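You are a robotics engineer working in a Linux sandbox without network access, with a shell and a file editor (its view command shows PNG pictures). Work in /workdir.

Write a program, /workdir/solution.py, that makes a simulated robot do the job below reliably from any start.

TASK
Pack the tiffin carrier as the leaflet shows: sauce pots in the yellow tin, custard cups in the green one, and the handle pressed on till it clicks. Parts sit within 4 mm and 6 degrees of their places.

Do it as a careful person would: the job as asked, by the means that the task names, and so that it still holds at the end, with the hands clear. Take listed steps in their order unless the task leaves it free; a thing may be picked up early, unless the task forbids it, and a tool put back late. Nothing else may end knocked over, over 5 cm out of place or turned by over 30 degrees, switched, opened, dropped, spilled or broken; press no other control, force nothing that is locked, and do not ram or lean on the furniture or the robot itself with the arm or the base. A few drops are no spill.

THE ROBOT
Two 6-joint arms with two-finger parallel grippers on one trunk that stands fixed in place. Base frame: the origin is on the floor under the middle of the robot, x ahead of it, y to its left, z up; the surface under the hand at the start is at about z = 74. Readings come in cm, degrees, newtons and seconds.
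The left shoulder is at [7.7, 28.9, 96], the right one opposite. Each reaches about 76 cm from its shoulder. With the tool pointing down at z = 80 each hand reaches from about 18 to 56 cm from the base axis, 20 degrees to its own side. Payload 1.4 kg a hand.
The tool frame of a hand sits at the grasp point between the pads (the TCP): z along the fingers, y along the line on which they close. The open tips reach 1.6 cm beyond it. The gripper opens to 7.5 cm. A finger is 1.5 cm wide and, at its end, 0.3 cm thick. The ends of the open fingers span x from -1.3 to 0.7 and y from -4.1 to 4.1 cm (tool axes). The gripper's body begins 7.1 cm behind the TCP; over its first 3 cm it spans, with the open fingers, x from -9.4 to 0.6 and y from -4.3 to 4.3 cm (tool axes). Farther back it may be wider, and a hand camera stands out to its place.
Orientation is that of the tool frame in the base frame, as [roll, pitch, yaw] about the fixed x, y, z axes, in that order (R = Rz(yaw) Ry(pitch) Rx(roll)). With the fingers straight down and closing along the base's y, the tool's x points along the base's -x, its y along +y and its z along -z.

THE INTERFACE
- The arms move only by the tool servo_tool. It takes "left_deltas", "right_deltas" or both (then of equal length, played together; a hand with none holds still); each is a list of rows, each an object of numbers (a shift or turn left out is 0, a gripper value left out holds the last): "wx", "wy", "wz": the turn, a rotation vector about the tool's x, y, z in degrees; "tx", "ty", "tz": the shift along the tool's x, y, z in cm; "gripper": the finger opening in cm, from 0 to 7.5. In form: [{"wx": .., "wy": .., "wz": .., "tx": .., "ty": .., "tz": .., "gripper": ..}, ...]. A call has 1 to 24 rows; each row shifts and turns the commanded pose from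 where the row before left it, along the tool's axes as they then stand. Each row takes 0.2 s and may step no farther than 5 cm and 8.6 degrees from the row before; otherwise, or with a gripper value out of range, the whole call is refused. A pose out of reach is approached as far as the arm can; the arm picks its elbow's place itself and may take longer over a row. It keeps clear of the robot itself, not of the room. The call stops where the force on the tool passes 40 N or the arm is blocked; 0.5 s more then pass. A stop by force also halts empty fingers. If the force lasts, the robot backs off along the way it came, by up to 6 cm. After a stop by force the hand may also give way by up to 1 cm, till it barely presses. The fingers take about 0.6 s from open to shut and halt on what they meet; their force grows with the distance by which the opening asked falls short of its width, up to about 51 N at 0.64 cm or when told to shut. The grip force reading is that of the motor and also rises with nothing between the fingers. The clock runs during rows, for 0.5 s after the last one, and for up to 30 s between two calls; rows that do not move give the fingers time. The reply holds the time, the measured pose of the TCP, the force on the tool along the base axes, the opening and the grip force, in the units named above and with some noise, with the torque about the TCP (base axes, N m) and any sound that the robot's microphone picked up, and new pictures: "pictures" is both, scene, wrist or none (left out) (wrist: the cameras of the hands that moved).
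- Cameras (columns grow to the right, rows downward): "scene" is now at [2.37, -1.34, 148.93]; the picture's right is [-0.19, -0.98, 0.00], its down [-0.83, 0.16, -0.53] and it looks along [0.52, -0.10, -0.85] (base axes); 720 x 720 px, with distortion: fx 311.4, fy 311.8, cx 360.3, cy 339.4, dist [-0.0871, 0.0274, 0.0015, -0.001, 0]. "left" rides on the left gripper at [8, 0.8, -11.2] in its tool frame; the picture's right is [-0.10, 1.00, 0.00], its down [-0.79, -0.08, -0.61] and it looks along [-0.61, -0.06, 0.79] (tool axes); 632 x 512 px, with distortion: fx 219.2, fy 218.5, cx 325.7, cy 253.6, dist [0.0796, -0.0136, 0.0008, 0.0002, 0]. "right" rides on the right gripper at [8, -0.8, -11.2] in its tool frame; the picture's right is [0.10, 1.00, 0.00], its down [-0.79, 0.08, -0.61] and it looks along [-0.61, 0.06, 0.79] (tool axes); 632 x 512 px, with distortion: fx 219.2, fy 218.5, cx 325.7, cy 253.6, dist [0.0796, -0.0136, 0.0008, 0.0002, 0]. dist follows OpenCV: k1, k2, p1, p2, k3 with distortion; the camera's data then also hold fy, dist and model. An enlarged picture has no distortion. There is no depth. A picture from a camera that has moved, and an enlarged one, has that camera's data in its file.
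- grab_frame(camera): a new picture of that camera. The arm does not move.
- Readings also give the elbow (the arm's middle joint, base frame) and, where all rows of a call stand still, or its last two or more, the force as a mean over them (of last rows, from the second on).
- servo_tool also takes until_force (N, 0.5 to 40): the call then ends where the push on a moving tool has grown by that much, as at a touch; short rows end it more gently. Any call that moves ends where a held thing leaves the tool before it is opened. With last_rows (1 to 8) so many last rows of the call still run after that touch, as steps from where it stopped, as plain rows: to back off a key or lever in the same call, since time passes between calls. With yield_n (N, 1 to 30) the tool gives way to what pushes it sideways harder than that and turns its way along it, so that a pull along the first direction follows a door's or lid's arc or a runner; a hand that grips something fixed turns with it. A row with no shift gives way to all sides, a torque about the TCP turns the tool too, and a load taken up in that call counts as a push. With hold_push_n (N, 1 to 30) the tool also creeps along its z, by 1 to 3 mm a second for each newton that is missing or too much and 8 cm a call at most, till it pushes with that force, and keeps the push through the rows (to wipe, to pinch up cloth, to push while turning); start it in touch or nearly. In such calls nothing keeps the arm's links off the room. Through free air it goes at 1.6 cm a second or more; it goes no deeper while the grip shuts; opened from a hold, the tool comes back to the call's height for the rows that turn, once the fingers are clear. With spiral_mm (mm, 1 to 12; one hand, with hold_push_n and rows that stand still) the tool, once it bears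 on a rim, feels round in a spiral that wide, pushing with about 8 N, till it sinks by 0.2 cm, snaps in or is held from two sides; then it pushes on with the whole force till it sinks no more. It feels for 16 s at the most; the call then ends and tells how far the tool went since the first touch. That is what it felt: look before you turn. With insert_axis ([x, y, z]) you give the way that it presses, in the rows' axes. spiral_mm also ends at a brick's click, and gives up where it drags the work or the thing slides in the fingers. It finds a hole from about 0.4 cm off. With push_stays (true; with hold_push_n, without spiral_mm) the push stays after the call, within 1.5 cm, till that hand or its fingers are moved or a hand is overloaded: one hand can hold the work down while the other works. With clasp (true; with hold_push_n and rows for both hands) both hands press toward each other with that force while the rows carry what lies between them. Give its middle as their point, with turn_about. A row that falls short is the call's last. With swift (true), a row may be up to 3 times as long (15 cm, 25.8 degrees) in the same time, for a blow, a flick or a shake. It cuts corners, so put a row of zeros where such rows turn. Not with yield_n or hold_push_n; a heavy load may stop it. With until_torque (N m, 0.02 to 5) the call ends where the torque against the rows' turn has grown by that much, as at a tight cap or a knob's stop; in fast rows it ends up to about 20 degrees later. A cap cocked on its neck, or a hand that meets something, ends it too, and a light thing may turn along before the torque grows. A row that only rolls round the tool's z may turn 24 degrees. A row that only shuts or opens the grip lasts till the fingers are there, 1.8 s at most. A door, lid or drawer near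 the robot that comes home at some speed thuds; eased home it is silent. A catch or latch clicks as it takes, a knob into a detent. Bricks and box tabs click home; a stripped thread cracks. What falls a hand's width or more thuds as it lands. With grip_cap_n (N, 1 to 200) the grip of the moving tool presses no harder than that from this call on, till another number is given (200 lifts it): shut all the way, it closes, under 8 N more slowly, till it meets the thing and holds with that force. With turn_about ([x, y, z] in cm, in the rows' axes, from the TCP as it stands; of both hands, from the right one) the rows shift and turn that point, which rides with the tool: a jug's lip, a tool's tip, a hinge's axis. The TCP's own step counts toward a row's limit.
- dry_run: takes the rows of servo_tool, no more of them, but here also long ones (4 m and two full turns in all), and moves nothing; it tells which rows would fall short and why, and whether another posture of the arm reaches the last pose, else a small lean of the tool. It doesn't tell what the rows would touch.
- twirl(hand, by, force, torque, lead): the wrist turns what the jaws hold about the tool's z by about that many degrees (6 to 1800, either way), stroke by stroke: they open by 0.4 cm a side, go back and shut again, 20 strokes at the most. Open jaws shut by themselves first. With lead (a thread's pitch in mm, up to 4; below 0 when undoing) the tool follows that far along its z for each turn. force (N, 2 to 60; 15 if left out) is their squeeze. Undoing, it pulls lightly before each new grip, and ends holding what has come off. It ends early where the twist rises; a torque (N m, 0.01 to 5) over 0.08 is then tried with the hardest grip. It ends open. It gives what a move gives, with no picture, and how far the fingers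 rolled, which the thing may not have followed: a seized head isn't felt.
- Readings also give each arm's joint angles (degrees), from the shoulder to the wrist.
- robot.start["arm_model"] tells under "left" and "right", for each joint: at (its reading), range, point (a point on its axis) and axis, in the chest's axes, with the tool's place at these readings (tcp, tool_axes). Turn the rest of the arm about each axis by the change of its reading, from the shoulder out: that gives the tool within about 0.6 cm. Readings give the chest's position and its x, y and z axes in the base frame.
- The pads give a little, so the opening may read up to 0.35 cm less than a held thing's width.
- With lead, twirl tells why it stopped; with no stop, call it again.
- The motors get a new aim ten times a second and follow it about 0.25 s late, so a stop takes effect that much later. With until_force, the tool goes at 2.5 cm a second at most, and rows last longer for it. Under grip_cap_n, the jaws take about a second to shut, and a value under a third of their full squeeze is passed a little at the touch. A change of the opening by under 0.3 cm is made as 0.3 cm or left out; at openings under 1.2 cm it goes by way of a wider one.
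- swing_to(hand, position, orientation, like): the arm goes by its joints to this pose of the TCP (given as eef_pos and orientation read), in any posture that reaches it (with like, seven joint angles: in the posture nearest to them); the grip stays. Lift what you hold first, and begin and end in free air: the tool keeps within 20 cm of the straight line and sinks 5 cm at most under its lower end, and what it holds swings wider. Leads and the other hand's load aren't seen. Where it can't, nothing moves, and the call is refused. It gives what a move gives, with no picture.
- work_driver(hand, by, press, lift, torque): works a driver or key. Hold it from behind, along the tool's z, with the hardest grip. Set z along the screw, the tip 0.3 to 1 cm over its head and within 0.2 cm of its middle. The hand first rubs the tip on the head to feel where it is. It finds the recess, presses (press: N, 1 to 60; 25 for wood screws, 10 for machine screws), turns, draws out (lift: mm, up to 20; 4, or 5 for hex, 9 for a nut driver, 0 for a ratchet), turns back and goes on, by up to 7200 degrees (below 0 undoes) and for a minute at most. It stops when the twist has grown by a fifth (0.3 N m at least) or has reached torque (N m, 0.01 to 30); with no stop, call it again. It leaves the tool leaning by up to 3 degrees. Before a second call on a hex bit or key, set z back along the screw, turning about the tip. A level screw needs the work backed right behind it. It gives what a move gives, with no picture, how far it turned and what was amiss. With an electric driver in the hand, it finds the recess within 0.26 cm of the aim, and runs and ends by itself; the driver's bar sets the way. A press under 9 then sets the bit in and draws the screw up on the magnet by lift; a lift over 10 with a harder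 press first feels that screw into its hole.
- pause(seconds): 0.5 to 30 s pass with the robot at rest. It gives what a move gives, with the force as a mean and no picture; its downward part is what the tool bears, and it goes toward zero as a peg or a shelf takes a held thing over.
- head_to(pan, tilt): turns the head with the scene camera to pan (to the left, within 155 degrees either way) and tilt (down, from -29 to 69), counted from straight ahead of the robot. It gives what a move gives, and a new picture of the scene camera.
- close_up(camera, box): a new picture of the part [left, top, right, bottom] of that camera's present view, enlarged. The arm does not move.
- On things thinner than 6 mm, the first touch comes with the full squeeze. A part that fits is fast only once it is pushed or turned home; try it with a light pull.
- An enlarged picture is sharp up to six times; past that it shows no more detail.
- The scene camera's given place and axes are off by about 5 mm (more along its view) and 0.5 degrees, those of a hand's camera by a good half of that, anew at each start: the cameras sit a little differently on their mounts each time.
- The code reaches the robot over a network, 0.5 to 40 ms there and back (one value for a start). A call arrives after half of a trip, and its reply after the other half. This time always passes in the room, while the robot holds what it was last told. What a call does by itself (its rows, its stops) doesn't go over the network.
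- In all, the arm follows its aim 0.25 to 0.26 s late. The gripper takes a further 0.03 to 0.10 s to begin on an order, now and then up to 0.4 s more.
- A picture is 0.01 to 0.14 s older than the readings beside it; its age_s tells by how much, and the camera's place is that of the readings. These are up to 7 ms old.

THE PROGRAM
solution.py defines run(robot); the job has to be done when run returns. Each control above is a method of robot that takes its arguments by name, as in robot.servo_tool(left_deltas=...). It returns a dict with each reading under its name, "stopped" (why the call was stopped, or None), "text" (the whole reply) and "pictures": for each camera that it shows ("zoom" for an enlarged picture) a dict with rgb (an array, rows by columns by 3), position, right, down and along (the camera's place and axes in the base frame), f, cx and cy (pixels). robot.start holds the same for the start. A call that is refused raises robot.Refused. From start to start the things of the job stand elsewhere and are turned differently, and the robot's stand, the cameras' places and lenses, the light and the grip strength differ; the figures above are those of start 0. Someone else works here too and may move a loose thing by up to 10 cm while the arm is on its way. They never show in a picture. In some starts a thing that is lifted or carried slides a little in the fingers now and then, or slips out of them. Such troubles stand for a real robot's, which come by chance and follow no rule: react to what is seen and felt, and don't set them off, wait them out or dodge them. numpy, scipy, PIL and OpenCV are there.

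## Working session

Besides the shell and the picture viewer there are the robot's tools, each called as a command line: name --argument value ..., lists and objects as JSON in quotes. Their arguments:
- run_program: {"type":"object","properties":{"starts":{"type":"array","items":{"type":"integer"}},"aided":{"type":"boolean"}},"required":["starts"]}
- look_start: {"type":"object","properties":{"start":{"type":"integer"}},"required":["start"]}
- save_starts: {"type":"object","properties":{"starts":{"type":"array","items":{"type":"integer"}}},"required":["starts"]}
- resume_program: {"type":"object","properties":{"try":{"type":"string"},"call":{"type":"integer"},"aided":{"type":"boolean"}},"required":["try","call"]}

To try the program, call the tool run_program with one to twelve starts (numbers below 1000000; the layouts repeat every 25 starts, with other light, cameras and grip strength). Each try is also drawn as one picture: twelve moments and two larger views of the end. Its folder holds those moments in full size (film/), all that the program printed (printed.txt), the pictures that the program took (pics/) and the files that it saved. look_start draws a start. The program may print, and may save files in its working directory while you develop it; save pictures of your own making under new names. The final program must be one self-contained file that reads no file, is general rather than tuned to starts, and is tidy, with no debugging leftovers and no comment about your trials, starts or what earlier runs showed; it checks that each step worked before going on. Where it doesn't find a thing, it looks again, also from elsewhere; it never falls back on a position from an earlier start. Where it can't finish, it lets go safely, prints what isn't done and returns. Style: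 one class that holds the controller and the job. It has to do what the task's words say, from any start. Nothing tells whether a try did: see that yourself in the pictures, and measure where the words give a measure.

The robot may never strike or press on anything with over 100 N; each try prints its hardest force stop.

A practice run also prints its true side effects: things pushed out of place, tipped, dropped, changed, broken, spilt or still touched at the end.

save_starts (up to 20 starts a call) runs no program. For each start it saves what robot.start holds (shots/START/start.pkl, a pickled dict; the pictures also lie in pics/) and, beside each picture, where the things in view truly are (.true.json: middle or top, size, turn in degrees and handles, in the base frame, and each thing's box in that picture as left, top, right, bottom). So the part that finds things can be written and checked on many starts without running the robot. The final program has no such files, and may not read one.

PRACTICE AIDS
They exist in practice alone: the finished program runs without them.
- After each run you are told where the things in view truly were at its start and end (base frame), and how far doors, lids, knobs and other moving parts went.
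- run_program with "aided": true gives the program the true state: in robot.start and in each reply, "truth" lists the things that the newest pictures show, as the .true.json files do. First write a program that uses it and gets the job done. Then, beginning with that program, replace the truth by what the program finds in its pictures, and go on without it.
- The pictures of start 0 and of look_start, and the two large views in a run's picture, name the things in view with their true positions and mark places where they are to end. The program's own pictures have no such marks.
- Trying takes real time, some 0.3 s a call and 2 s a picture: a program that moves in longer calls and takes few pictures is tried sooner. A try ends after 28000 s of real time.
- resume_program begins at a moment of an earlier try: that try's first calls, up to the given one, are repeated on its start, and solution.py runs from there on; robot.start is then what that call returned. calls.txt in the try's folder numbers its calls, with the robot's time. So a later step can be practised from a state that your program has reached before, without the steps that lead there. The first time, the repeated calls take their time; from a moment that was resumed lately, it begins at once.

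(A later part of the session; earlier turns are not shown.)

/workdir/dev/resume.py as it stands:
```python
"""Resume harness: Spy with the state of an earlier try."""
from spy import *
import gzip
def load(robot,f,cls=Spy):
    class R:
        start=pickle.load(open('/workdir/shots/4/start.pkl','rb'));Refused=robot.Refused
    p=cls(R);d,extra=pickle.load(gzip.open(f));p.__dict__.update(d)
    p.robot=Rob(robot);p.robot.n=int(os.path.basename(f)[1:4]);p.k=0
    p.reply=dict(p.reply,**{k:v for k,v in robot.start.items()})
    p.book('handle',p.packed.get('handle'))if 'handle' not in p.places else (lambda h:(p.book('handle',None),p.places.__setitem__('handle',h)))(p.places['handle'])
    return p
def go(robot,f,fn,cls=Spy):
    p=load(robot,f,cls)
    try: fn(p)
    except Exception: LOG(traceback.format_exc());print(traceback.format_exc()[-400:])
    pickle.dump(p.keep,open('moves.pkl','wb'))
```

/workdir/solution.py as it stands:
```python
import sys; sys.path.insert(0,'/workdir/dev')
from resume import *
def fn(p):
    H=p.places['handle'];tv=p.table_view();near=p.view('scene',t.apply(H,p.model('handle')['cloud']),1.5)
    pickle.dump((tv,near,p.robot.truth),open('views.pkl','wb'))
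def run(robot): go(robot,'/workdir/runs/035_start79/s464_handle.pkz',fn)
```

View /tmp/m.png

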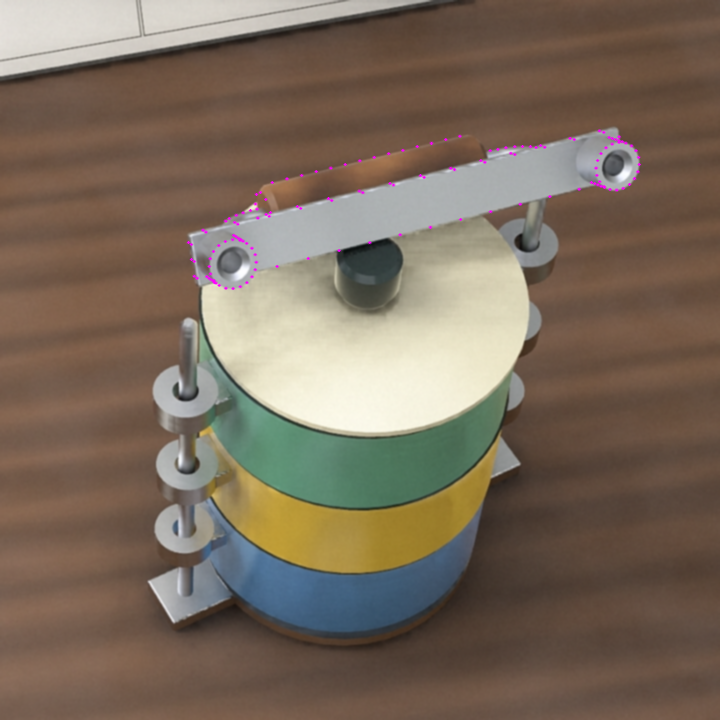

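run_program --starts '[53,57,58,59,60,61]' --aided true

```text
start 53: the program ran to its end; ended at 0 s after 3 calls; force stops 0; side effects: none; picture: runs/037_start53/film.png
truly, at the start (base frame, cm): carrier frame middle [40.0, -18.0, 82.8], turned -169.0 degrees; blue tin middle [39.2, 0.3, 76.5], turned 70.0 degrees; yellow tin middle [58.5, 0.2, 76.5], turned 36.0 degrees; green tin middle [36.3, -36.0, 76.5], turned -27.0 degrees; sauce pot middle [35.6, 18.4, 75.4], turned -108.0 degrees; sauce pot middle [56.3, 13.8, 75.4], turned 176.0 degrees; custard cup middle [67.4, -58.0, 75.3], turned -8.0 degrees; custard cup middle [42.2, -58.9, 75.3], turned 46.0 degrees; cream lid middle [58.8, -27.1, 75.6], turned -35.0 degrees; carrier handle middle [47.7, -61.3, 74.9], turned 91.0 degrees; peg board middle [57.0, -46.0, 75.1], turned -90.0 degrees
truly, at the end (base frame, cm): carrier frame middle [40.0, -18.0, 82.8], turned -169.0 degrees; blue tin middle [39.2, 0.3, 76.5], turned 70.0 degrees; yellow tin middle [58.5, 0.2, 76.5], turned 36.0 degrees; green tin middle [36.3, -36.0, 76.5], turned -27.0 degrees; sauce pot middle [35.6, 18.4, 75.4], turned -108.0 degrees; sauce pot middle [56.3, 13.8, 75.4], turned 176.0 degrees; custard cup middle [67.4, -58.0, 75.3], turned -8.0 degrees; custard cup middle [42.2, -58.9, 75.3], turned 46.0 degrees; cream lid middle [58.8, -27.1, 75.6], turned -35.0 degrees; carrier handle middle [47.7, -61.3, 74.9], turned 91.0 degrees; peg board middle [57.0, -46.0, 75.1], turned -90.0 degrees

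start 57: the program ran to its end; ended at 0 s after 3 calls; force stops 0; side effects: none; picture: runs/037_start57/film.png
truly, at the start (base frame, cm): carrier frame middle [48.0, -5.0, 82.8], turned -90.0 degrees; blue tin middle [41.8, 15.2, 76.5], turned 89.0 degrees; yellow tin middle [60.1, 35.1, 76.5], turned 147.0 degrees; green tin middle [35.1, -10.0, 76.5], turned -88.0 degrees; sauce pot middle [40.7, 41.3, 75.4], turned -179.0 degrees; sauce pot middle [33.0, 29.5, 75.4], turned -143.0 degrees; custard cup middle [39.0, -30.7, 75.3], turned -18.0 degrees; custard cup middle [48.9, -48.7, 75.3], turned -162.0 degrees; cream lid middle [51.8, -21.4, 75.6], turned 91.0 degrees; carrier handle middle [63.0, -47.7, 75.5], turned -61.0 degrees; peg board middle [62.6, -38.9, 75.1], turned -128.0 degrees
truly, at the end (base frame, cm): carrier frame middle [48.0, -5.0, 82.8], turned -90.0 degrees; blue tin middle [41.8, 15.2, 76.5], turned 89.0 degrees; yellow tin middle [60.1, 35.1, 76.5], turned 147.0 degrees; green tin middle [35.1, -10.0, 76.5], turned -88.0 degrees; sauce pot middle [40.7, 41.3, 75.4], turned -179.0 degrees; sauce pot middle [33.0, 29.5, 75.4], turned -143.0 degrees; custard cup middle [39.0, -30.7, 75.3], turned -18.0 degrees; custard cup middle [48.9, -48.7, 75.3], turned -162.0 degrees; cream lid middle [51.8, -21.4, 75.6], turned 91.0 degrees; carrier handle middle [63.0, -47.7, 75.5], turned -61.0 degrees; peg board middle [62.6, -38.9, 75.1], turned -128.0 degrees

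start 58: the program ran to its end; ended at 0 s after 3 calls; force stops 0; side effects: none; picture: runs/037_start58/film.png
truly, at the start (base frame, cm): carrier frame middle [37.1, -10.0, 82.8], turned -11.0 degrees; blue tin middle [40.0, 11.0, 76.5], turned -45.0 degrees; yellow tin middle [61.6, 14.6, 76.5], turned 58.0 degrees; green tin middle [41.3, -29.8, 76.5], turned 1.0 degrees; sauce pot middle [56.0, 33.1, 75.4], turned 138.0 degrees; sauce pot middle [42.1, 42.6, 75.4], turned -150.0 degrees; custard cup middle [54.9, -50.6, 75.3], turned 121.0 degrees; custard cup middle [33.1, -57.2, 75.3], turned -53.0 degrees; cream lid middle [59.0, -6.6, 75.6], turned 73.0 degrees; carrier handle middle [58.3, -36.9, 76.1], turned -59.0 degrees; peg board middle [59.5, -32.8, 75.1], turned -57.0 degrees
truly, at the end (base frame, cm): carrier frame middle [37.1, -10.0, 82.8], turned -11.0 degrees; blue tin middle [40.0, 11.0, 76.5], turned -45.0 degrees; yellow tin middle [61.6, 14.6, 76.5], turned 58.0 degrees; green tin middle [41.3, -29.8, 76.5], turned 1.0 degrees; sauce pot middle [56.0, 33.1, 75.4], turned 138.0 degrees; sauce pot middle [42.1, 42.6, 75.4], turned -150.0 degrees; custard cup middle [54.9, -50.6, 75.3], turned 121.0 degrees; custard cup middle [33.1, -57.2, 75.3], turned -53.0 degrees; cream lid middle [59.0, -6.6, 75.6], turned 73.0 degrees; carrier handle middle [58.3, -36.9, 76.1], turned -59.0 degrees; peg board middle [59.5, -32.8, 75.1], turned -57.0 degrees

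start 59: the program ran to its end; ended at 0 s after 3 calls; force stops 0; side effects: none; picture: runs/037_start59/film.png
truly, at the start (base frame, cm): carrier frame middle [41.7, -13.8, 82.8], turned 150.0 degrees; blue tin middle [33.4, 7.6, 76.5], turned -9.0 degrees; yellow tin middle [50.6, 6.0, 76.5], turned -93.0 degrees; green tin middle [33.1, -34.5, 76.5], turned 83.0 degrees; sauce pot middle [33.2, 22.3, 75.4], turned 123.0 degrees; sauce pot middle [43.1, 19.4, 75.4], turned 161.0 degrees; custard cup middle [35.9, -61.9, 75.3], turned -74.0 degrees; custard cup middle [27.1, -48.1, 75.3], turned 168.0 degrees; cream lid middle [47.4, -33.0, 75.6], turned -80.0 degrees; carrier handle middle [63.2, -41.1, 75.3], turned -80.0 degrees; peg board middle [54.1, -48.1, 75.1], turned -90.0 degrees
truly, at the end (base frame, cm): carrier frame middle [41.7, -13.8, 82.8], turned 150.0 degrees; blue tin middle [33.4, 7.6, 76.5], turned -9.0 degrees; yellow tin middle [50.6, 6.0, 76.5], turned -93.0 degrees; green tin middle [33.1, -34.5, 76.5], turned 83.0 degrees; sauce pot middle [33.2, 22.3, 75.4], turned 123.0 degrees; sauce pot middle [43.1, 19.4, 75.4], turned 161.0 degrees; custard cup middle [35.9, -61.9, 75.3], turned -74.0 degrees; custard cup middle [27.1, -48.1, 75.3], turned 168.0 degrees; cream lid middle [47.4, -33.0, 75.6], turned -80.0 degrees; carrier handle middle [63.2, -41.1, 75.3], turned -80.0 degrees; peg board middle [54.1, -48.1, 75.1], turned -90.0 degrees

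start 60: the program ran to its end; ended at 0 s after 3 calls; force stops 0; side effects: none; picture: runs/037_start60/film.png
truly, at the start (base frame, cm): carrier frame middle [38.3, 0.5, 82.8], turned 1.0 degrees; blue tin middle [32.8, 24.9, 76.5], turned 15.0 degrees; yellow tin middle [53.7, 37.2, 76.5], turned 76.0 degrees; green tin middle [33.3, -27.0, 76.5], turned 178.0 degrees; sauce pot middle [29.1, 10.6, 75.4], turned 179.0 degrees; sauce pot middle [52.3, 0.5, 75.4], turned 172.0 degrees; custard cup middle [39.8, -10.0, 75.3], turned 97.0 degrees; custard cup middle [28.1, -52.0, 75.3], turned 151.0 degrees; cream lid middle [48.8, -42.0, 75.6], turned -77.0 degrees; carrier handle middle [56.4, -22.2, 75.8], turned 36.0 degrees; peg board middle [52.8, -26.3, 75.1], turned -117.0 degrees
truly, at the end (base frame, cm): carrier frame middle [38.3, 0.5, 82.8], turned 1.0 degrees; blue tin middle [32.8, 24.9, 76.5], turned 15.0 degrees; yellow tin middle [53.7, 37.2, 76.5], turned 76.0 degrees; green tin middle [33.3, -27.0, 76.5], turned 178.0 degrees; sauce pot middle [29.1, 10.6, 75.4], turned 179.0 degrees; sauce pot middle [52.3, 0.5, 75.4], turned 172.0 degrees; custard cup middle [39.8, -10.0, 75.3], turned 97.0 degrees; custard cup middle [28.1, -52.0, 75.3], turned 151.0 degrees; cream lid middle [48.8, -42.0, 75.6], turned -77.0 degrees; carrier handle middle [56.4, -22.2, 75.8], turned 36.0 degrees; peg board middle [52.8, -26.3, 75.1], turned -117.0 degrees

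start 61: the program ran to its end; ended at 0 s after 3 calls; force stops 0; side effects: none; picture: runs/037_start61/film.png
truly, at the start (base frame, cm): carrier frame middle [36.8, 1.3, 82.8], turned -10.0 degrees; blue tin middle [36.9, 23.7, 76.5], turned 4.0 degrees; yellow tin middle [55.2, 15.2, 76.5], turned 67.0 degrees; green tin middle [33.2, -19.3, 76.5], turned -101.0 degrees; sauce pot middle [25.9, 39.7, 75.4], turned -177.0 degrees; sauce pot middle [41.8, 41.7, 75.4], turned 26.0 degrees; custard cup middle [29.2, -43.0, 75.3], turned -82.0 degrees; custard cup middle [48.7, -41.2, 75.3], turned 42.0 degrees; cream lid middle [57.4, -18.7, 75.6], turned 134.0 degrees; carrier handle middle [56.3, -3.0, 74.9], turned 4.0 degrees; peg board middle [52.0, -31.0, 75.1], turned -90.0 degrees
truly, at the end (base frame, cm): carrier frame middle [36.8, 1.3, 82.8], turned -10.0 degrees; blue tin middle [36.9, 23.7, 76.5], turned 4.0 degrees; yellow tin middle [55.2, 15.2, 76.5], turned 67.0 degrees; green tin middle [33.2, -19.3, 76.5], turned -101.0 degrees; sauce pot middle [25.9, 39.7, 75.4], turned -177.0 degrees; sauce pot middle [41.8, 41.7, 75.4], turned 26.0 degrees; custard cup middle [29.2, -43.0, 75.3], turned -82.0 degrees; custard cup middle [48.7, -41.2, 75.3], turned 42.0 degrees; cream lid middle [57.4, -18.7, 75.6], turned 134.0 degrees; carrier handle middle [56.3, -3.0, 74.9], turned 4.0 degrees; peg board middle [52.0, -31.0, 75.1], turned -90.0 degrees
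```

```bash
cd /workdir; rm -rf runs/037_*; cp dev/wrapper.py solution.py; cat solution.py
```

```text
import sys; sys.path.insert(0,'/workdir/dev')
from spy import *
```

run_program --starts '[53,57,58,59,60,61]' --aided true

```text
start 53: the program ran to its end; ended at 901 s after 718 calls; force stops 0; side effects: none; picture: runs/038_start53/film.png
truly, at the start (base frame, cm): carrier frame middle [40.0, -18.0, 82.8], turned -169.0 degrees; blue tin middle [39.2, 0.3, 76.5], turned 70.0 degrees; yellow tin middle [58.5, 0.2, 76.5], turned 36.0 degrees; green tin middle [36.3, -36.0, 76.5], turned -27.0 degrees; sauce pot middle [35.6, 18.4, 75.4], turned -108.0 degrees; sauce pot middle [56.3, 13.8, 75.4], turned 176.0 degrees; custard cup middle [67.4, -58.0, 75.3], turned -8.0 degrees; custard cup middle [42.2, -58.9, 75.3], turned 46.0 degrees; cream lid middle [58.8, -27.1, 75.6], turned -35.0 degrees; carrier handle middle [47.7, -61.3, 74.9], turned 91.0 degrees; peg board middle [57.0, -46.0, 75.1], turned -90.0 degrees
truly, at the end (base frame, cm): carrier frame middle [45.1, -15.8, 82.8], turned 111.0 degrees; blue tin middle [45.1, -15.7, 77.3], turned 111.0 degrees; yellow tin middle [45.1, -15.8, 81.8], turned 111.0 degrees; green tin middle [45.0, -15.9, 86.3], turned -69.0 degrees; sauce pot middle [46.0, -18.3, 81.4], turned -116.0 degrees; sauce pot middle [44.1, -13.4, 81.4], turned 31.0 degrees; custard cup middle [46.0, -18.4, 85.8], turned 119.0 degrees; cream lid middle [45.1, -16.0, 89.7], turned -15.0 degrees; carrier handle middle [45.1, -15.8, 93.2], turned 110.0 degrees
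The tiffin carrier is packed.
packed 9

start 57: the program ran to its end; ended at 792 s after 665 calls; force stops 0; side effects: none; picture: runs/038_start57/film.png
truly, at the start (base frame, cm): carrier frame middle [48.0, -5.0, 82.8], turned -90.0 degrees; blue tin middle [41.8, 15.2, 76.5], turned 89.0 degrees; yellow tin middle [60.1, 35.1, 76.5], turned 147.0 degrees; green tin middle [35.1, -10.0, 76.5], turned -88.0 degrees; sauce pot middle [40.7, 41.3, 75.4], turned -179.0 degrees; sauce pot middle [33.0, 29.5, 75.4], turned -143.0 degrees; custard cup middle [39.0, -30.7, 75.3], turned -18.0 degrees; custard cup middle [48.9, -48.7, 75.3], turned -162.0 degrees; cream lid middle [51.8, -21.4, 75.6], turned 91.0 degrees; carrier handle middle [63.0, -47.7, 75.5], turned -61.0 degrees; peg board middle [62.6, -38.9, 75.1], turned -128.0 degrees
truly, at the end (base frame, cm): carrier frame middle [47.4, -7.9, 82.8], turned -50.0 degrees; blue tin middle [47.5, -7.9, 77.3], turned 130.0 degrees; yellow tin middle [47.4, -7.9, 81.8], turned 130.0 degrees; green tin middle [47.5, -7.9, 86.3], turned -50.0 degrees; sauce pot middle [49.3, -10.1, 81.4], turned 163.0 degrees; sauce pot middle [45.7, -5.9, 81.4], turned 32.0 degrees; custard cup middle [49.2, -9.9, 85.8], turned 114.0 degrees; custard cup middle [45.7, -5.9, 85.8], turned 118.0 degrees; cream lid middle [47.5, -7.9, 89.7], turned 117.0 degrees; carrier handle middle [47.4, -7.9, 93.2], turned 131.0 degrees
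The tiffin carrier is packed.
packed 9

start 58: the program ran to its end; ended at 821 s after 673 calls; force stops 0; side effects: none; picture: runs/038_start58/film.png
truly, at the start (base frame, cm): carrier frame middle [37.1, -10.0, 82.8], turned -11.0 degrees; blue tin middle [40.0, 11.0, 76.5], turned -45.0 degrees; yellow tin middle [61.6, 14.6, 76.5], turned 58.0 degrees; green tin middle [41.3, -29.8, 76.5], turned 1.0 degrees; sauce pot middle [56.0, 33.1, 75.4], turned 138.0 degrees; sauce pot middle [42.1, 42.6, 75.4], turned -150.0 degrees; custard cup middle [54.9, -50.6, 75.3], turned 121.0 degrees; custard cup middle [33.1, -57.2, 75.3], turned -53.0 degrees; cream lid middle [59.0, -6.6, 75.6], turned 73.0 degrees; carrier handle middle [58.3, -36.9, 76.1], turned -59.0 degrees; peg board middle [59.5, -32.8, 75.1], turned -57.0 degrees
truly, at the end (base frame, cm): carrier frame middle [41.6, -7.6, 82.8], turned -58.0 degrees; blue tin middle [41.7, -7.6, 77.3], turned -58.0 degrees; yellow tin middle [41.7, -7.6, 81.8], turned 122.0 degrees; green tin middle [41.7, -7.6, 86.3], turned 122.0 degrees; sauce pot middle [43.1, -9.9, 81.4], turned 156.0 degrees; sauce pot middle [40.2, -5.2, 81.4], turned 72.0 degrees; cream lid middle [41.7, -7.7, 89.7], turned 77.0 degrees; carrier handle middle [37.1, -13.4, 76.2], turned 154.0 degrees
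Not done: handle
packed 8

start 59: the program ran to its end; ended at 668 s after 560 calls; force stops 0; side effects: none; picture: runs/038_start59/film.png
truly, at the start (base frame, cm): carrier frame middle [41.7, -13.8, 82.8], turned 150.0 degrees; blue tin middle [33.4, 7.6, 76.5], turned -9.0 degrees; yellow tin middle [50.6, 6.0, 76.5], turned -93.0 degrees; green tin middle [33.1, -34.5, 76.5], turned 83.0 degrees; sauce pot middle [33.2, 22.3, 75.4], turned 123.0 degrees; sauce pot middle [43.1, 19.4, 75.4], turned 161.0 degrees; custard cup middle [35.9, -61.9, 75.3], turned -74.0 degrees; custard cup middle [27.1, -48.1, 75.3], turned 168.0 degrees; cream lid middle [47.4, -33.0, 75.6], turned -80.0 degrees; carrier handle middle [63.2, -41.1, 75.3], turned -80.0 degrees; peg board middle [54.1, -48.1, 75.1], turned -90.0 degrees
truly, at the end (base frame, cm): carrier frame middle [44.5, -12.6, 82.8], turned 112.0 degrees; blue tin middle [44.5, -12.8, 77.3], turned -68.0 degrees; yellow tin middle [44.5, -12.6, 81.8], turned -68.0 degrees; green tin middle [44.4, -12.7, 86.3], turned 112.0 degrees; sauce pot middle [45.5, -15.0, 81.4], turned 131.0 degrees; sauce pot middle [43.5, -10.1, 81.4], turned -10.0 degrees; cream lid middle [44.4, -12.9, 89.7], turned -57.0 degrees; carrier handle middle [44.5, -12.6, 93.2], turned 112.0 degrees
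The tiffin carrier is packed.
packed 9

start 60: the program ran to its end; ended at 768 s after 626 calls; force stops 0; side effects: none; picture: runs/038_start60/film.png
truly, at the start (base frame, cm): carrier frame middle [38.3, 0.5, 82.8], turned 1.0 degrees; blue tin middle [32.8, 24.9, 76.5], turned 15.0 degrees; yellow tin middle [53.7, 37.2, 76.5], turned 76.0 degrees; green tin middle [33.3, -27.0, 76.5], turned 178.0 degrees; sauce pot middle [29.1, 10.6, 75.4], turned 179.0 degrees; sauce pot middle [52.3, 0.5, 75.4], turned 172.0 degrees; custard cup middle [39.8, -10.0, 75.3], turned 97.0 degrees; custard cup middle [28.1, -52.0, 75.3], turned 151.0 degrees; cream lid middle [48.8, -42.0, 75.6], turned -77.0 degrees; carrier handle middle [56.4, -22.2, 75.8], turned 36.0 degrees; peg board middle [52.8, -26.3, 75.1], turned -117.0 degrees
truly, at the end (base frame, cm): carrier frame middle [37.9, 1.0, 82.8], turned -46.0 degrees; blue tin middle [38.0, 1.1, 77.3], turned -46.0 degrees; yellow tin middle [37.9, 1.0, 81.8], turned -45.0 degrees; green tin middle [37.9, 1.0, 86.3], turned -46.0 degrees; sauce pot middle [39.6, -0.8, 81.4], turned -137.0 degrees; custard cup middle [35.9, 2.9, 85.8], turned 81.0 degrees; cream lid middle [38.1, 1.0, 89.7], turned -19.0 degrees; carrier handle middle [37.9, 1.0, 93.2], turned -46.0 degrees
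The tiffin carrier is packed.
packed 9

start 61: the program ran to its end; ended at 767 s after 679 calls; force stops 0; side effects: none; picture: runs/038_start61/film.png
truly, at the start (base frame, cm): carrier frame middle [36.8, 1.3, 82.8], turned -10.0 degrees; blue tin middle [36.9, 23.7, 76.5], turned 4.0 degrees; yellow tin middle [55.2, 15.2, 76.5], turned 67.0 degrees; green tin middle [33.2, -19.3, 76.5], turned -101.0 degrees; sauce pot middle [25.9, 39.7, 75.4], turned -177.0 degrees; sauce pot middle [41.8, 41.7, 75.4], turned 26.0 degrees; custard cup middle [29.2, -43.0, 75.3], turned -82.0 degrees; custard cup middle [48.7, -41.2, 75.3], turned 42.0 degrees; cream lid middle [57.4, -18.7, 75.6], turned 134.0 degrees; carrier handle middle [56.3, -3.0, 74.9], turned 4.0 degrees; peg board middle [52.0, -31.0, 75.1], turned -90.0 degrees
truly, at the end (base frame, cm): carrier frame middle [37.3, -0.1, 82.8], turned -47.0 degrees; blue tin middle [37.2, -0.1, 77.3], turned -47.0 degrees; yellow tin middle [37.3, -0.2, 81.8], turned 133.0 degrees; green tin middle [37.3, -0.2, 86.3], turned -47.0 degrees; sauce pot middle [35.4, 1.9, 81.4], turned 76.0 degrees; sauce pot middle [39.1, -2.2, 81.4], turned 144.0 degrees; custard cup middle [35.4, 1.7, 85.8], turned 55.0 degrees; cream lid middle [37.4, -0.4, 89.7], turned 162.0 degrees; carrier handle middle [37.3, -0.1, 93.2], turned 133.0 degrees
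The tiffin carrier is packed.
packed 9
```

```bash
cd /workdir; ./sm 038 20; cd dev; python3 st2.py 038 | tail -5; cd ..; grep -h "WIGGLE" runs/038_start*/log.txt | awk '{print $4,$5,$6}' | tr '\n' ';'
```

```text
== runs/038_start53 18 plans 718   901s  The tiffin carrier is packed.
143   171s TROUBLE the right arm was stopped: stopped in row 4 (right hand): the held thing left the tool; the commanded pose is now the measured one
396   496s TROUBLE the right arm was stopped: stopped in row 6 (right hand): the held thing left the tool; the commanded pose is now the measured one
490   619s NOT PACKED first cup [-2.78  0.31 10.47] lean 0.2 true [([-2.84, 0.39, 11.8], 0)]
   TEXT heard: snap
== runs/038_start57 15 plans 665   792s  The tiffin carrier is packed.
421   500s NOT PACKED first cup [ 2.83  0.36 10.47] lean 0.4 true [([2.81, 0.34, 11.8], 0)]
467   553s NOT PACKED first cup [ 2.46  0.12 10.47] lean 0.3 true [([2.47, 0.1, 11.8], 0)]
   TEXT heard: snap
== runs/038_start58 16 plans 673   780s  Not done: handle
186   203s NOT PACKED yellow tin [-0.03 -0.01  5.27] lean 1.6 true [([0.0, 0.0, 8.0], 2)]
554   636s TROUBLE the right arm was stopped: stopped in row 6 (right hand): the held thing left the tool; the commanded pose is now the measured one
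559   641s TROUBLE no grasp brings the handle to its place
563   641s TROUBLE no grasp brings the handle to its place
   TEXT heard: thud
635   729s TROUBLE the handle is not in the carrier
639   729s TROUBLE no grasp brings the handle to its place
642   729s TROUBLE the handle is not in the carrier
650   773s TROUBLE the handle is not where it was
656   780s TROUBLE no grasp brings the handle to its place
659   780s TROUBLE the handle is not in the carrier
663   780s TROUBLE no grasp brings the handle to its place
666   780s TROUBLE the handle is not in the carrier
670   780s TROUBLE no grasp brings the handle to its place
673   780s TROUBLE the handle is not in the carrier
== runs/038_start59 14 plans 560   668s  The tiffin carrier is packed.
338   414s TROUBLE the first cup is not where it was
   TEXT heard: snap
== runs/038_start60 15 plans 626   768s  The tiffin carrier is packed.
286   341s TROUBLE the right arm was stopped: stopped in row 9 (right hand): the held thing left the tool; the commanded pose is now the measured one
   TEXT heard: thud
516   607s TROUBLE the handle is not in the carrier
554   675s TROUBLE the right arm was stopped: stopped in row 7 (right hand): the held thing left the tool; the commanded pose is now the measured one
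   TEXT heard: snap
== runs/038_start61 15 plans 679   767s  The tiffin carrier is packed.
128   138s TROUBLE the left arm was stopped: stopped in row 7 (left hand): the held thing left the tool; the commanded pose is now the measured one
378   437s TROUBLE the right arm was stopped: stopped in row 7 (right hand): the held thing left the tool; the commanded pose is now the measured one
446   505s NOT PACKED first cup [-3.11  0.05 10.47] lean 0.3 true [([3.05, -0.11, 11.8], 0)]
   TEXT heard: snap
tin 18 meas-true mean [0.01 0.02] sd [0.04 0.03] | true mean [ 0.04 -0.03] sd [0.08 0.07] | meas mean [ 0.05 -0.02] sd [0.07 0.07]
pot 12 meas-true mean [-0.02  0.02] sd [0.05 0.03] | true mean [ 0.02 -0.01] sd [0.11 0.11] | meas mean [-0.01  0.01] sd [0.08 0.11]
cup 12 meas-true mean [0.02 0.02] sd [0.05 0.02] | true mean [ 0.01 -0.07] sd [0.1  0.06] | meas mean [ 0.03 -0.05] sd [0.1  0.06]
lid 6 meas-true mean [0.04 0.01] sd [0.05 0.05] | true mean [ 0.08 -0.15] sd [0.07 0.09] | meas mean [ 0.12 -0.14] sd [0.08 0.09]
handle 5 meas-true mean [-0.03  0.  ] sd [0.01 0.02] | true mean [0. 0.] sd [0. 0.] | meas mean [-0.03  0.  ] sd [0.01 0.02]
blue tin 0;yellow tin 0;green tin 0;handle 3 ;blue tin 3;yellow tin 0;green tin 0;handle 5 ;blue tin 0;yellow tin 0;yellow tin 0;green tin 0;handle 5 ;blue tin 0;yellow tin 0;green tin 0;handle 4 ;blue tin 0;yellow tin 0;green tin 0;handle 4 ;handle 0 ;blue tin 0;yellow tin 0;green tin 0;handle 2 ;
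```

```bash
cd /workdir; ./ctx 038_start60 470 516 | cut -c1-135; echo; ./ctx 038_start58 590 636 | cut -c1-135
```

```text
470 556s straight rest [0.37 0.1 0.62 0.13 -1. -0.19] open 1.85 grip 57.9
471 556s fit#263 hand handle q0.69 d [-0.07 -0.07 -0.02 0.06 0.35 0.02] 
473 565s travel right [37. -0.7 97.6] rest [0.3 0.1 0.2 0.2 -0.9 -0.4] q [33. 7. 150. -55. 48. -93.]
474 565s fit#264 scene frame q0.71 d [0.02 0.01 0. 0. 0.03 0.07] [-0.1 -0.4 -0.2] -0
476 565s fit#265 hand frame q0.68 d [0.01 0.3 0.13 0.42 0.01 -0.16] 
476 565s fit#266 scene handle q0.79 d [-0.24 -0.12 -0.11 0.31 0.84 0.27] [-0.4 -0.5 -0.5] -0
476 565s MISS [0.47 0.3 0.55] [0.57 0.39 0.49] z 18.9
477 567s settle 1 from [0.46 0.34 0.51 0.18 -0.59 -0.6 ] to [0.08 0.07 -0.17 -0.42 0.53 -0.63]
478 567s fit#267 scene frame q0.70 d [0.02 0. 0. 0.03 0.03 0.11] [-0.1 -0.4 -0.2] -0
480 567s fit#268 hand frame q0.74 d [0.07 0.12 0.04 0.49 -0.82 -0.08] 
480 567s fit#269 scene handle q0.75 d [-0.01 -0.04 0.28 0.48 0.32 0.11] [-0.3 -0.4 -0.2] -0
480 567s MISS [-0.05 0.03 -0.12] [0.05 0.12 -0.16] z 18.9
481 567s fit#270 scene frame q0.71 d [0.02 0. 0. 0.04 0.03 0.1 ] [-0.1 -0.4 -0.2] -0
482 567s fit#271 hand handle q0.75 d [0.01 0.01 0. -0.02 -0.02 -0.07] 
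483 567s fit#272 hand frame q0.75 d [0.02 0.03 -0.03 0.34 -0.28 -0.13] 
483 567s fit#273 scene handle q0.79 d [-0.07 0.01 0.18 0.44 0.22 0.15] [-0.3 -0.4 -0.2] -0
483 567s MISS [-0.06 0.02 -0.93] [0.04 0.12 -0.98] z 18.1
489 574s settle 6 from [-0.03 0.1 -0.95 -0.24 -0.07 -0.61] to [-0.24 -0.02 -0.06 -0. -2.03 0.31]
490 574s fit#274 scene frame q0.71 d [0.02 0. 0. 0.01 0.04 0.13] [-0.1 -0.4 -0.2] -0
492 574s fit#275 hand frame q0.72 d [0.09 -0.06 -0.04 0.5 0.07 -0.25] 
492 574s fit#276 scene handle q0.79 d [-0.12 0.05 0.16 0.37 0.1 0.28] [-0.3 -0.5 -0.2] -0
492 574s MISS [0.04 -0.15 0.11] [0.03 -0.16 -0.2 ] z 18.1
498 581s settle 6 from [-0.14 -0.16 -0.06 0.08 -2.02 0.05] to [0.06 0.01 -0. 0.92 0.86 -0.4 ]
499 581s fit#277 scene frame q0.73 d [0.01 0.01 0. -0.01 0.03 0.06] [-0.1 -0.4 -0.2] -0
500 581s fit#278 hand handle q0.72 d [0.01 0. 0.01 -0.06 0.07 -0.02] 
501 581s fit#279 hand frame q0.70 d [0.03 0.02 -0.05 0.4 -0.09 -0.07] 
501 581s fit#280 scene handle q0.76 d [-0.08 0.01 0.2 0.41 0.25 0.09] [-0.3 -0.4 -0.2] -1
501 581s MISS [-0.02 0.01 -0.15] [0.05 0.08 0.14] z 18.1
502 584s straight rest [-0.1 -0.02 -0.82 -0.94 1.36 0.17] open 1.85 grip 57.6
503 586s straight rest [0.08 -0.03 -0.33 -0.29 0.76 0.02] open 1.85 grip 57.8
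504 588s straight rest [-0.12 -0.11 -0.15 -0.33 -0.39 -0.71] open 1.85 grip 58.1
505 590s straight rest [-0.04 -0.17 0.3 0.53 0.01 0.55] open 1.85 grip 58.3
506 591s WIGGLE handle 4
507 591s fit#281 scene frame q0.75 d [0.03 0.01 0. 0.01 0.04 0.11] [-0.1 -0.4 -0.2] -0
508 591s fit#282 hand handle q0.75 d [-0.01 -0.02 0.01 -0.17 0.08 -0.46] 
509 591s fit#283 hand frame q0.70 d [-0. 0.04 -0.02 0.35 -0.05 -0.06] 
509 591s fit#284 scene handle q0.76 d [-0.03 0.01 0.12 0.5 0.13 0.35] [-0.2 -0.4 -0.2] -0
509 591s MISS [-0.09 -0.02 -0.24] [-0.01 0.06 -0.13] z 16.5
511 596s straight rest [-0.24 -0.12 -0.77 -0.81 1.02 0.26] open 3.18 grip 0.1
 TEXT heard: thud
513 607s travel right [20.7 -46. 107.3] rest [0.1 -0.3 0. -0.2 0.3 -0.7] q [-45. -15. 95. 82. 89. -1.]
515 607s SURVEY missing [] table 73.74 frame [-0.1 -0.4 2.2] -0
516 607s fit#285 scene frame q0.69 d [-0.02 -0.01 0. 0.07 -0.03 0.09] [-0.1 -0.4 -0.2] -0
516 607s fit#286 scene handle q0.20 d [-0.99 -0.62 -0. -1.21 0.23 -0.68] [-7.8 12.3 18.1] -88
516 607s fit#287 scene handle q0.26 d [-1.96 -0.54 -0.69 5.45 -12.3 -0.19] [-8.8 12.4 17.4] -88
516 607s fit#288 scene handle q0.20 d [-4.52 -2.95 -0.26 -7. 4.15 6.16] [-11.3 10. 16. ] 69
516 607s fit#289 scene handle q0.22 d [-4.68 -2.77 -0.72 -7.33 6.27 6.5 ] [-11.5 10.1 15.5] 70
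516 607s fit#290 scene handle q0.22 d [-2.79 -1.57 -0.42 -6.7 1.67 6.71] [-9.7 11.3 15.8] 70
516 607s fit#291 scene handle q0.25 d [-4. -2.06 -0.66 -1.19 -1.39 6.58] [-10.9 10.8 15.6] 70
516 607s fit#292 scene handle q0.21 d [-4.45 -2.69 -0.52 -2.81 -0.59 1.91] [-11.3 10.2 15.7] 77
516 607s fit#293 scene handle q0.21 d [-4.22 -2.83 -0.58 1.14 -0.55 4.02] [-11. 10.1 15.7] 79
516 607s fit#294 scene handle q0.24 d [-1.93 -0.71 0.14 -8.65 -1.11 4.34] [-8.8 12.2 16.4] 80
516 607s fit#295 scene handle q0.25 d [-3.8 -1.5 -0.75 2.28 1.9 0.85] [-10.7 11.4 15.5] 76
516 607s fit#296 scene handle q0.21 d [-3.64 -1.21 -0.41 -5.92 7.53 5.88] [-10.4 11.7 15.8] -87
516 607s fit#297 scene handle q0.19 d [-4.57 -2.36 -0.26 2.76 5.74 2.54] [-11.4 10.6 16. ] 89
516 607s fit#298 scene handle q0.24 d [-1.73 -0.2 -0.15 -4.87 -5.75 0.41] [-8.6 12.7 16.1] 87
516 607s fit#299 scene handle q0.23 d [-3.73 -0.91 -0.09 -4.83 -6.1 -0.63] [-10.6 12. 16.2] 86
516 607s fit#300 scene handle q0.21 d [-3.74 -1.54 -0.53 3.78 -2.14 0.1 ] [-10.5 11.4 15.7] -81
516 607s fit#301 scene handle q0.20 d [-1.5 -1.75 0.01 -3.06 1.51 6.43] [-8.3 11.2 16.3] -75
516 607s fit#302 scene handle q0.23 d [-1.4 1.24 -0.12 -4.44 -1.35 5.47] [-8.3 14.1 16.1] -75
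516 607s fit#303 scene handle q0.26 d [-2.58 0.91 -0.54 -10.04 0.53 -0.06] [-9.4 13.8 15.7] -81
516 607s fit#304 scene handle q0.21 d [-1.3 -1.03 -0.31 -11.94 11.4 2.34] [-8.1 11.9 16. ] -67
516 607s fit#305 scene handle q0.20 d [-1.25 -0.25 -0. -4.21 3.43 3.67] [-8.1 12.7 16.2] -65
516 607s fit#306 scene handle q0.24 d [-3.66 1.58 -0.36 -10.08 5.24 2.45] [-10.5 14.4 15.9] -67
516 607s fit#307 scene handle q0.26 d [-4.11 1.09 -0.29 5.42 -0.99 -1.27] [-11. 14. 16.] -70
516 607s fit#308 scene handle q0.16 d [-4.04 0.86 -0.45 3.06 4.05 6.77] [-10.9 13.8 15.8] -50
516 607s fit#309 scene handle q0.19 d [-1.01 0.01 -0.26 -5.05 1.84 1.07] [-7.8 13. 16. ] -56
516 607s fit#310 scene handle q0.21 d [-2.01 0.25 0.22 -1.98 -13.02 -3.47] [-8.9 13.1 16.5] -61
516 607s fit#311 scene handle q0.20 d [-1.94 3.56 -0.43 -8.45 2.56 2.27] [-8.8 16.4 15.8] -55
516 607s TROUBLE the handle is not in the carrier

590 682s fit#338 scene frame q0.78 d [-0.02 -0.01 0. 0.05 -0.05 -0.14] [-0.1 0. -0.1] -0
591 682s fit#339 hand handle q0.67 d [-0. 0.01 0. 0.28 -0.01 0.07] 
592 682s fit#340 hand frame q0.75 d [0.04 0.04 0.02 0.32 -0.09 0.15] 
592 682s fit#341 scene handle q0.76 d [-0.02 0.03 0.06 0.74 0.31 0.54] [-0.1 -0. -0.1] 0
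592 682s MISS [-0.02 -0.08 -0.8 ] [-0.02 -0.09 -0.83] z 18.1
598 689s settle 6 from [-0.01 -0.07 -0.81 -0.2 0.09 0.04] to [0.18 -0.09 -0.06 1.58 0.83 -0.55]
599 689s fit#342 scene frame q0.74 d [-0. -0.01 0. 0.04 -0.06 -0.02] [-0.1 0. -0.1] -0
600 689s fit#343 hand handle q0.69 d [-0.01 -0.01 0.02 0.14 0.16 0.07] 
601 689s fit#344 hand frame q0.72 d [0.02 0.04 0.01 0.12 -0.05 0.16] 
601 689s fit#345 scene handle q0.75 d [-0.03 -0. 0.06 0.86 0.33 0.59] [-0.2 0. -0.2] -0
601 689s MISS [0.08 0.03 -0.21] [0.18 0.1 0.18] z 18.1
607 696s settle 6 from [0.19 -0.07 -0.03 1.58 0.78 -0.54] to [0.19 -0.09 0.26 1.63 0.2 -0.36]
608 696s fit#346 scene frame q0.78 d [-0. -0.01 0. 0.04 -0.06 -0.02] [-0.1 0. -0.1] -0
609 696s fit#347 hand handle q0.67 d [-0.01 -0.02 0.03 0.02 0.33 0.06] 
610 696s fit#348 hand frame q0.75 d [0.02 0.03 -0.04 0.14 0.04 -0.04] 
610 696s fit#349 scene handle q0.76 d [0.01 -0.02 0.06 0.89 0.39 0.65] [-0.1 0. -0.2] -0
610 696s MISS [0.15 0.04 0.09] [0.22 0.09 0.43] z 18.1
616 702s settle 6 from [0.19 -0.08 0.23 1.62 0.19 -0.4 ] to [-0.04 -0.05 -0.07 1.15 -0.09 0.28]
617 702s fit#350 scene frame q0.78 d [-0.03 -0.02 0. 0.04 -0.04 -0.11] [-0.1 0. -0.1] -0
618 702s fit#351 hand handle q0.71 d [-0. -0. 0.01 -0.01 0.42 0.03] 
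619 702s fit#352 hand frame q0.71 d [0.06 -0.05 -0.02 0.22 -0. 0.06] 
619 702s fit#353 scene handle q0.75 d [-0.04 0.03 0.09 0.78 0.63 0.69] [-0.2 0.1 -0.2] 0
619 702s MISS [0.02 0.01 -0.17] [-0.01 -0.01 0.04] z 18.1
620 705s straight rest [-0.27 -0.23 -1.02 -0.34 1.41 -0.23] open 1.87 grip 56.0
621 707s straight rest [-0.01 -0.08 -0.28 -0.34 1.46 0.04] open 1.87 grip 56.0
622 709s straight rest [-0.18 -0.01 0.01 -0.11 -0.4 -0.5 ] open 1.87 grip 56.1
623 711s straight rest [-0.06 -0.06 -0.06 0.04 0.11 0.96] open 1.85 grip 56.4
624 713s straight rest [0.08 0.04 0.19 0.25 -0.1 -1.16] open 1.87 grip 55.5
625 714s WIGGLE handle 5
626 714s fit#354 scene frame q0.77 d [0. -0.03 0. 0.04 -0.05 0.28] [-0.1 0. -0.1] 0
627 714s fit#355 hand handle q0.67 d [-0.01 -0.02 0.02 -0.17 0.48 -0.09] 
628 714s fit#356 hand frame q0.72 d [0.01 0.04 0.02 0.11 0.03 0.38] 
628 714s fit#357 scene handle q0.76 d [0.01 0.01 0.03 0.95 0.03 0.61] [-0.2 0.1 -0.2] -0
628 714s MISS [0.05 -0.01 -0.08] [-0.05 -0.07 -0.03] z 16.5
 TEXT heard: thud
630 719s straight rest [-0.28 -0.39 -0.91 -0.82 2.02 -0.53] open 3.15 grip 0.0
632 729s travel right [21. -43.9 106.9] rest [0.8 -1.4 0.2 -1.7 -1.9 -1.1] q [-44. -15. 95. 85. 90. 0.]
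634 729s SURVEY missing [] table 73.83 frame [-0.1 0. 2.2] -0
635 729s fit#358 scene frame q0.69 d [-0.06 -0. -0. 0.05 -0.09 -0.17] [-0.1 0. -0.1] -0
635 729s fit#359 scene handle q0.20 d [-1.2 -0.41 -0. -0.64 -1.35 0.24] [3. 5.4 16.9] -32
635 729s fit#360 scene handle q0.25 d [-1.98 -0.05 -0.89 7.97 -13.08 0.03] [2.2 5.7 16. ] -32
635 729s fit#361 scene handle q0.18 d [-3.03 0.4 -0.93 7.75 3.98 8.64] [1.2 6.2 14.1] -54
635 729s fit#362 scene handle q0.20 d [-5.54 0.95 -1.09 -2.89 2.43 0.01] [-1.3 6.7 13.9] -62
635 729s fit#363 scene handle q0.15 d [-1.96 -0.32 -0.27 9.94 -7.76 11.43] [2.2 5.4 14.8] -50
635 729s fit#364 scene handle q0.20 d [-6.69 0.51 -0.49 -1.7 0.34 -2.47] [-2.5 6.3 14.6] -65
635 729s fit#365 scene handle q0.17 d [-5.74 1. -0.62 6.1 -3.27 0.99] [-1.5 6.8 14.4] -49
635 729s fit#366 scene handle q0.19 d [-1.89 0.05 -0.1 2.88 -3.85 4.62] [2.4 5.8 14.9] -46
635 729s fit#367 scene handle q0.22 d [-7.23 0.38 -0.84 -1.47 -2.35 1.11] [-3. 6.1 14.2] -49
635 729s fit#368 scene handle q0.23 d [-7.49 -0.15 -0.9 -8.44 -2.31 1.13] [-3.3 5.6 14.1] -49
635 729s fit#369 scene handle q0.22 d [-4.38 -0.43 -0.35 0.58 7.97 5.78] [-0.1 5.3 14.7] -33
635 729s fit#370 scene handle q0.19 d [-3.45 -0.23 -0.53 3.17 -3.44 2.65] [0.8 5.5 14.5] -36
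635 729s fit#371 scene handle q0.18 d [-0.24 1.35 0.08 -3.83 9.21 7.77] [4. 7.1 15.1] -31
635 729s fit#372 scene handle q0.21 d [-2. 0.78 -0.27 -5.65 -7.11 6.47] [2.2 6.5 14.8] -32
635 729s fit#373 scene handle q0.17 d [-1.61 -0.96 -0.28 -8.22 -3.26 3.16] [2.6 4.8 14.8] -23
635 729s fit#374 scene handle q0.20 d [-4.13 -0.07 -0.79 -2.56 7.45 5.32] [0.1 5.7 14.2] -21
635 729s fit#375 scene handle q0.22 d [-1.38 1.12 -0.18 -2.75 2.51 4.37] [2.8 6.9 14.9] -22
635 729s fit#376 scene handle q0.25 d [-2.35 1.55 -0.48 -1.84 2.07 2.32] [1.9 7.3 14.6] -24
635 729s fit#377 scene handle q0.18 d [-3.91 -0.72 -0.28 -7.04 -0.36 -0.29] [0.3 5.1 14.8] -14
635 729s fit#378 scene handle q0.19 d [-1.37 0.11 -0.29 -3.01 1.7 2.92] [2.9 5.9 14.7] -11
635 729s fit#379 scene handle q0.22 d [-0.93 1.01 0.05 -2.99 3.7 3.2 ] [3.3 6.7 15.1] -11
635 729s fit#380 scene handle q0.22 d [-2.96 1.27 -0.43 -1.45 2.55 -3.46] [1.3 7. 14.6] -18
635 729s fit#381 scene handle q0.15 d [-1.19 -0.07 -0.28 -3.67 1.25 3.6 ] [3.1 5.7 14.8] 1
635 729s fit#382 scene handle q0.19 d [-1.71 0.32 -0.09 -2.33 6.18 4.59] [2.5 6.1 14.9] 2
635 729s fit#383 scene handle q0.17 d [-1.74 3.26 -0.2 1.41 0.49 -0.46] [2.5 9. 14.8] -3
635 729s fit#384 scene handle q0.18 d [-1.83 3.73 -0.21 -3.59 -2.75 3.98] [2.4 9.5 14.8] 2
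635 729s TROUBLE the handle is not in the carrier
```

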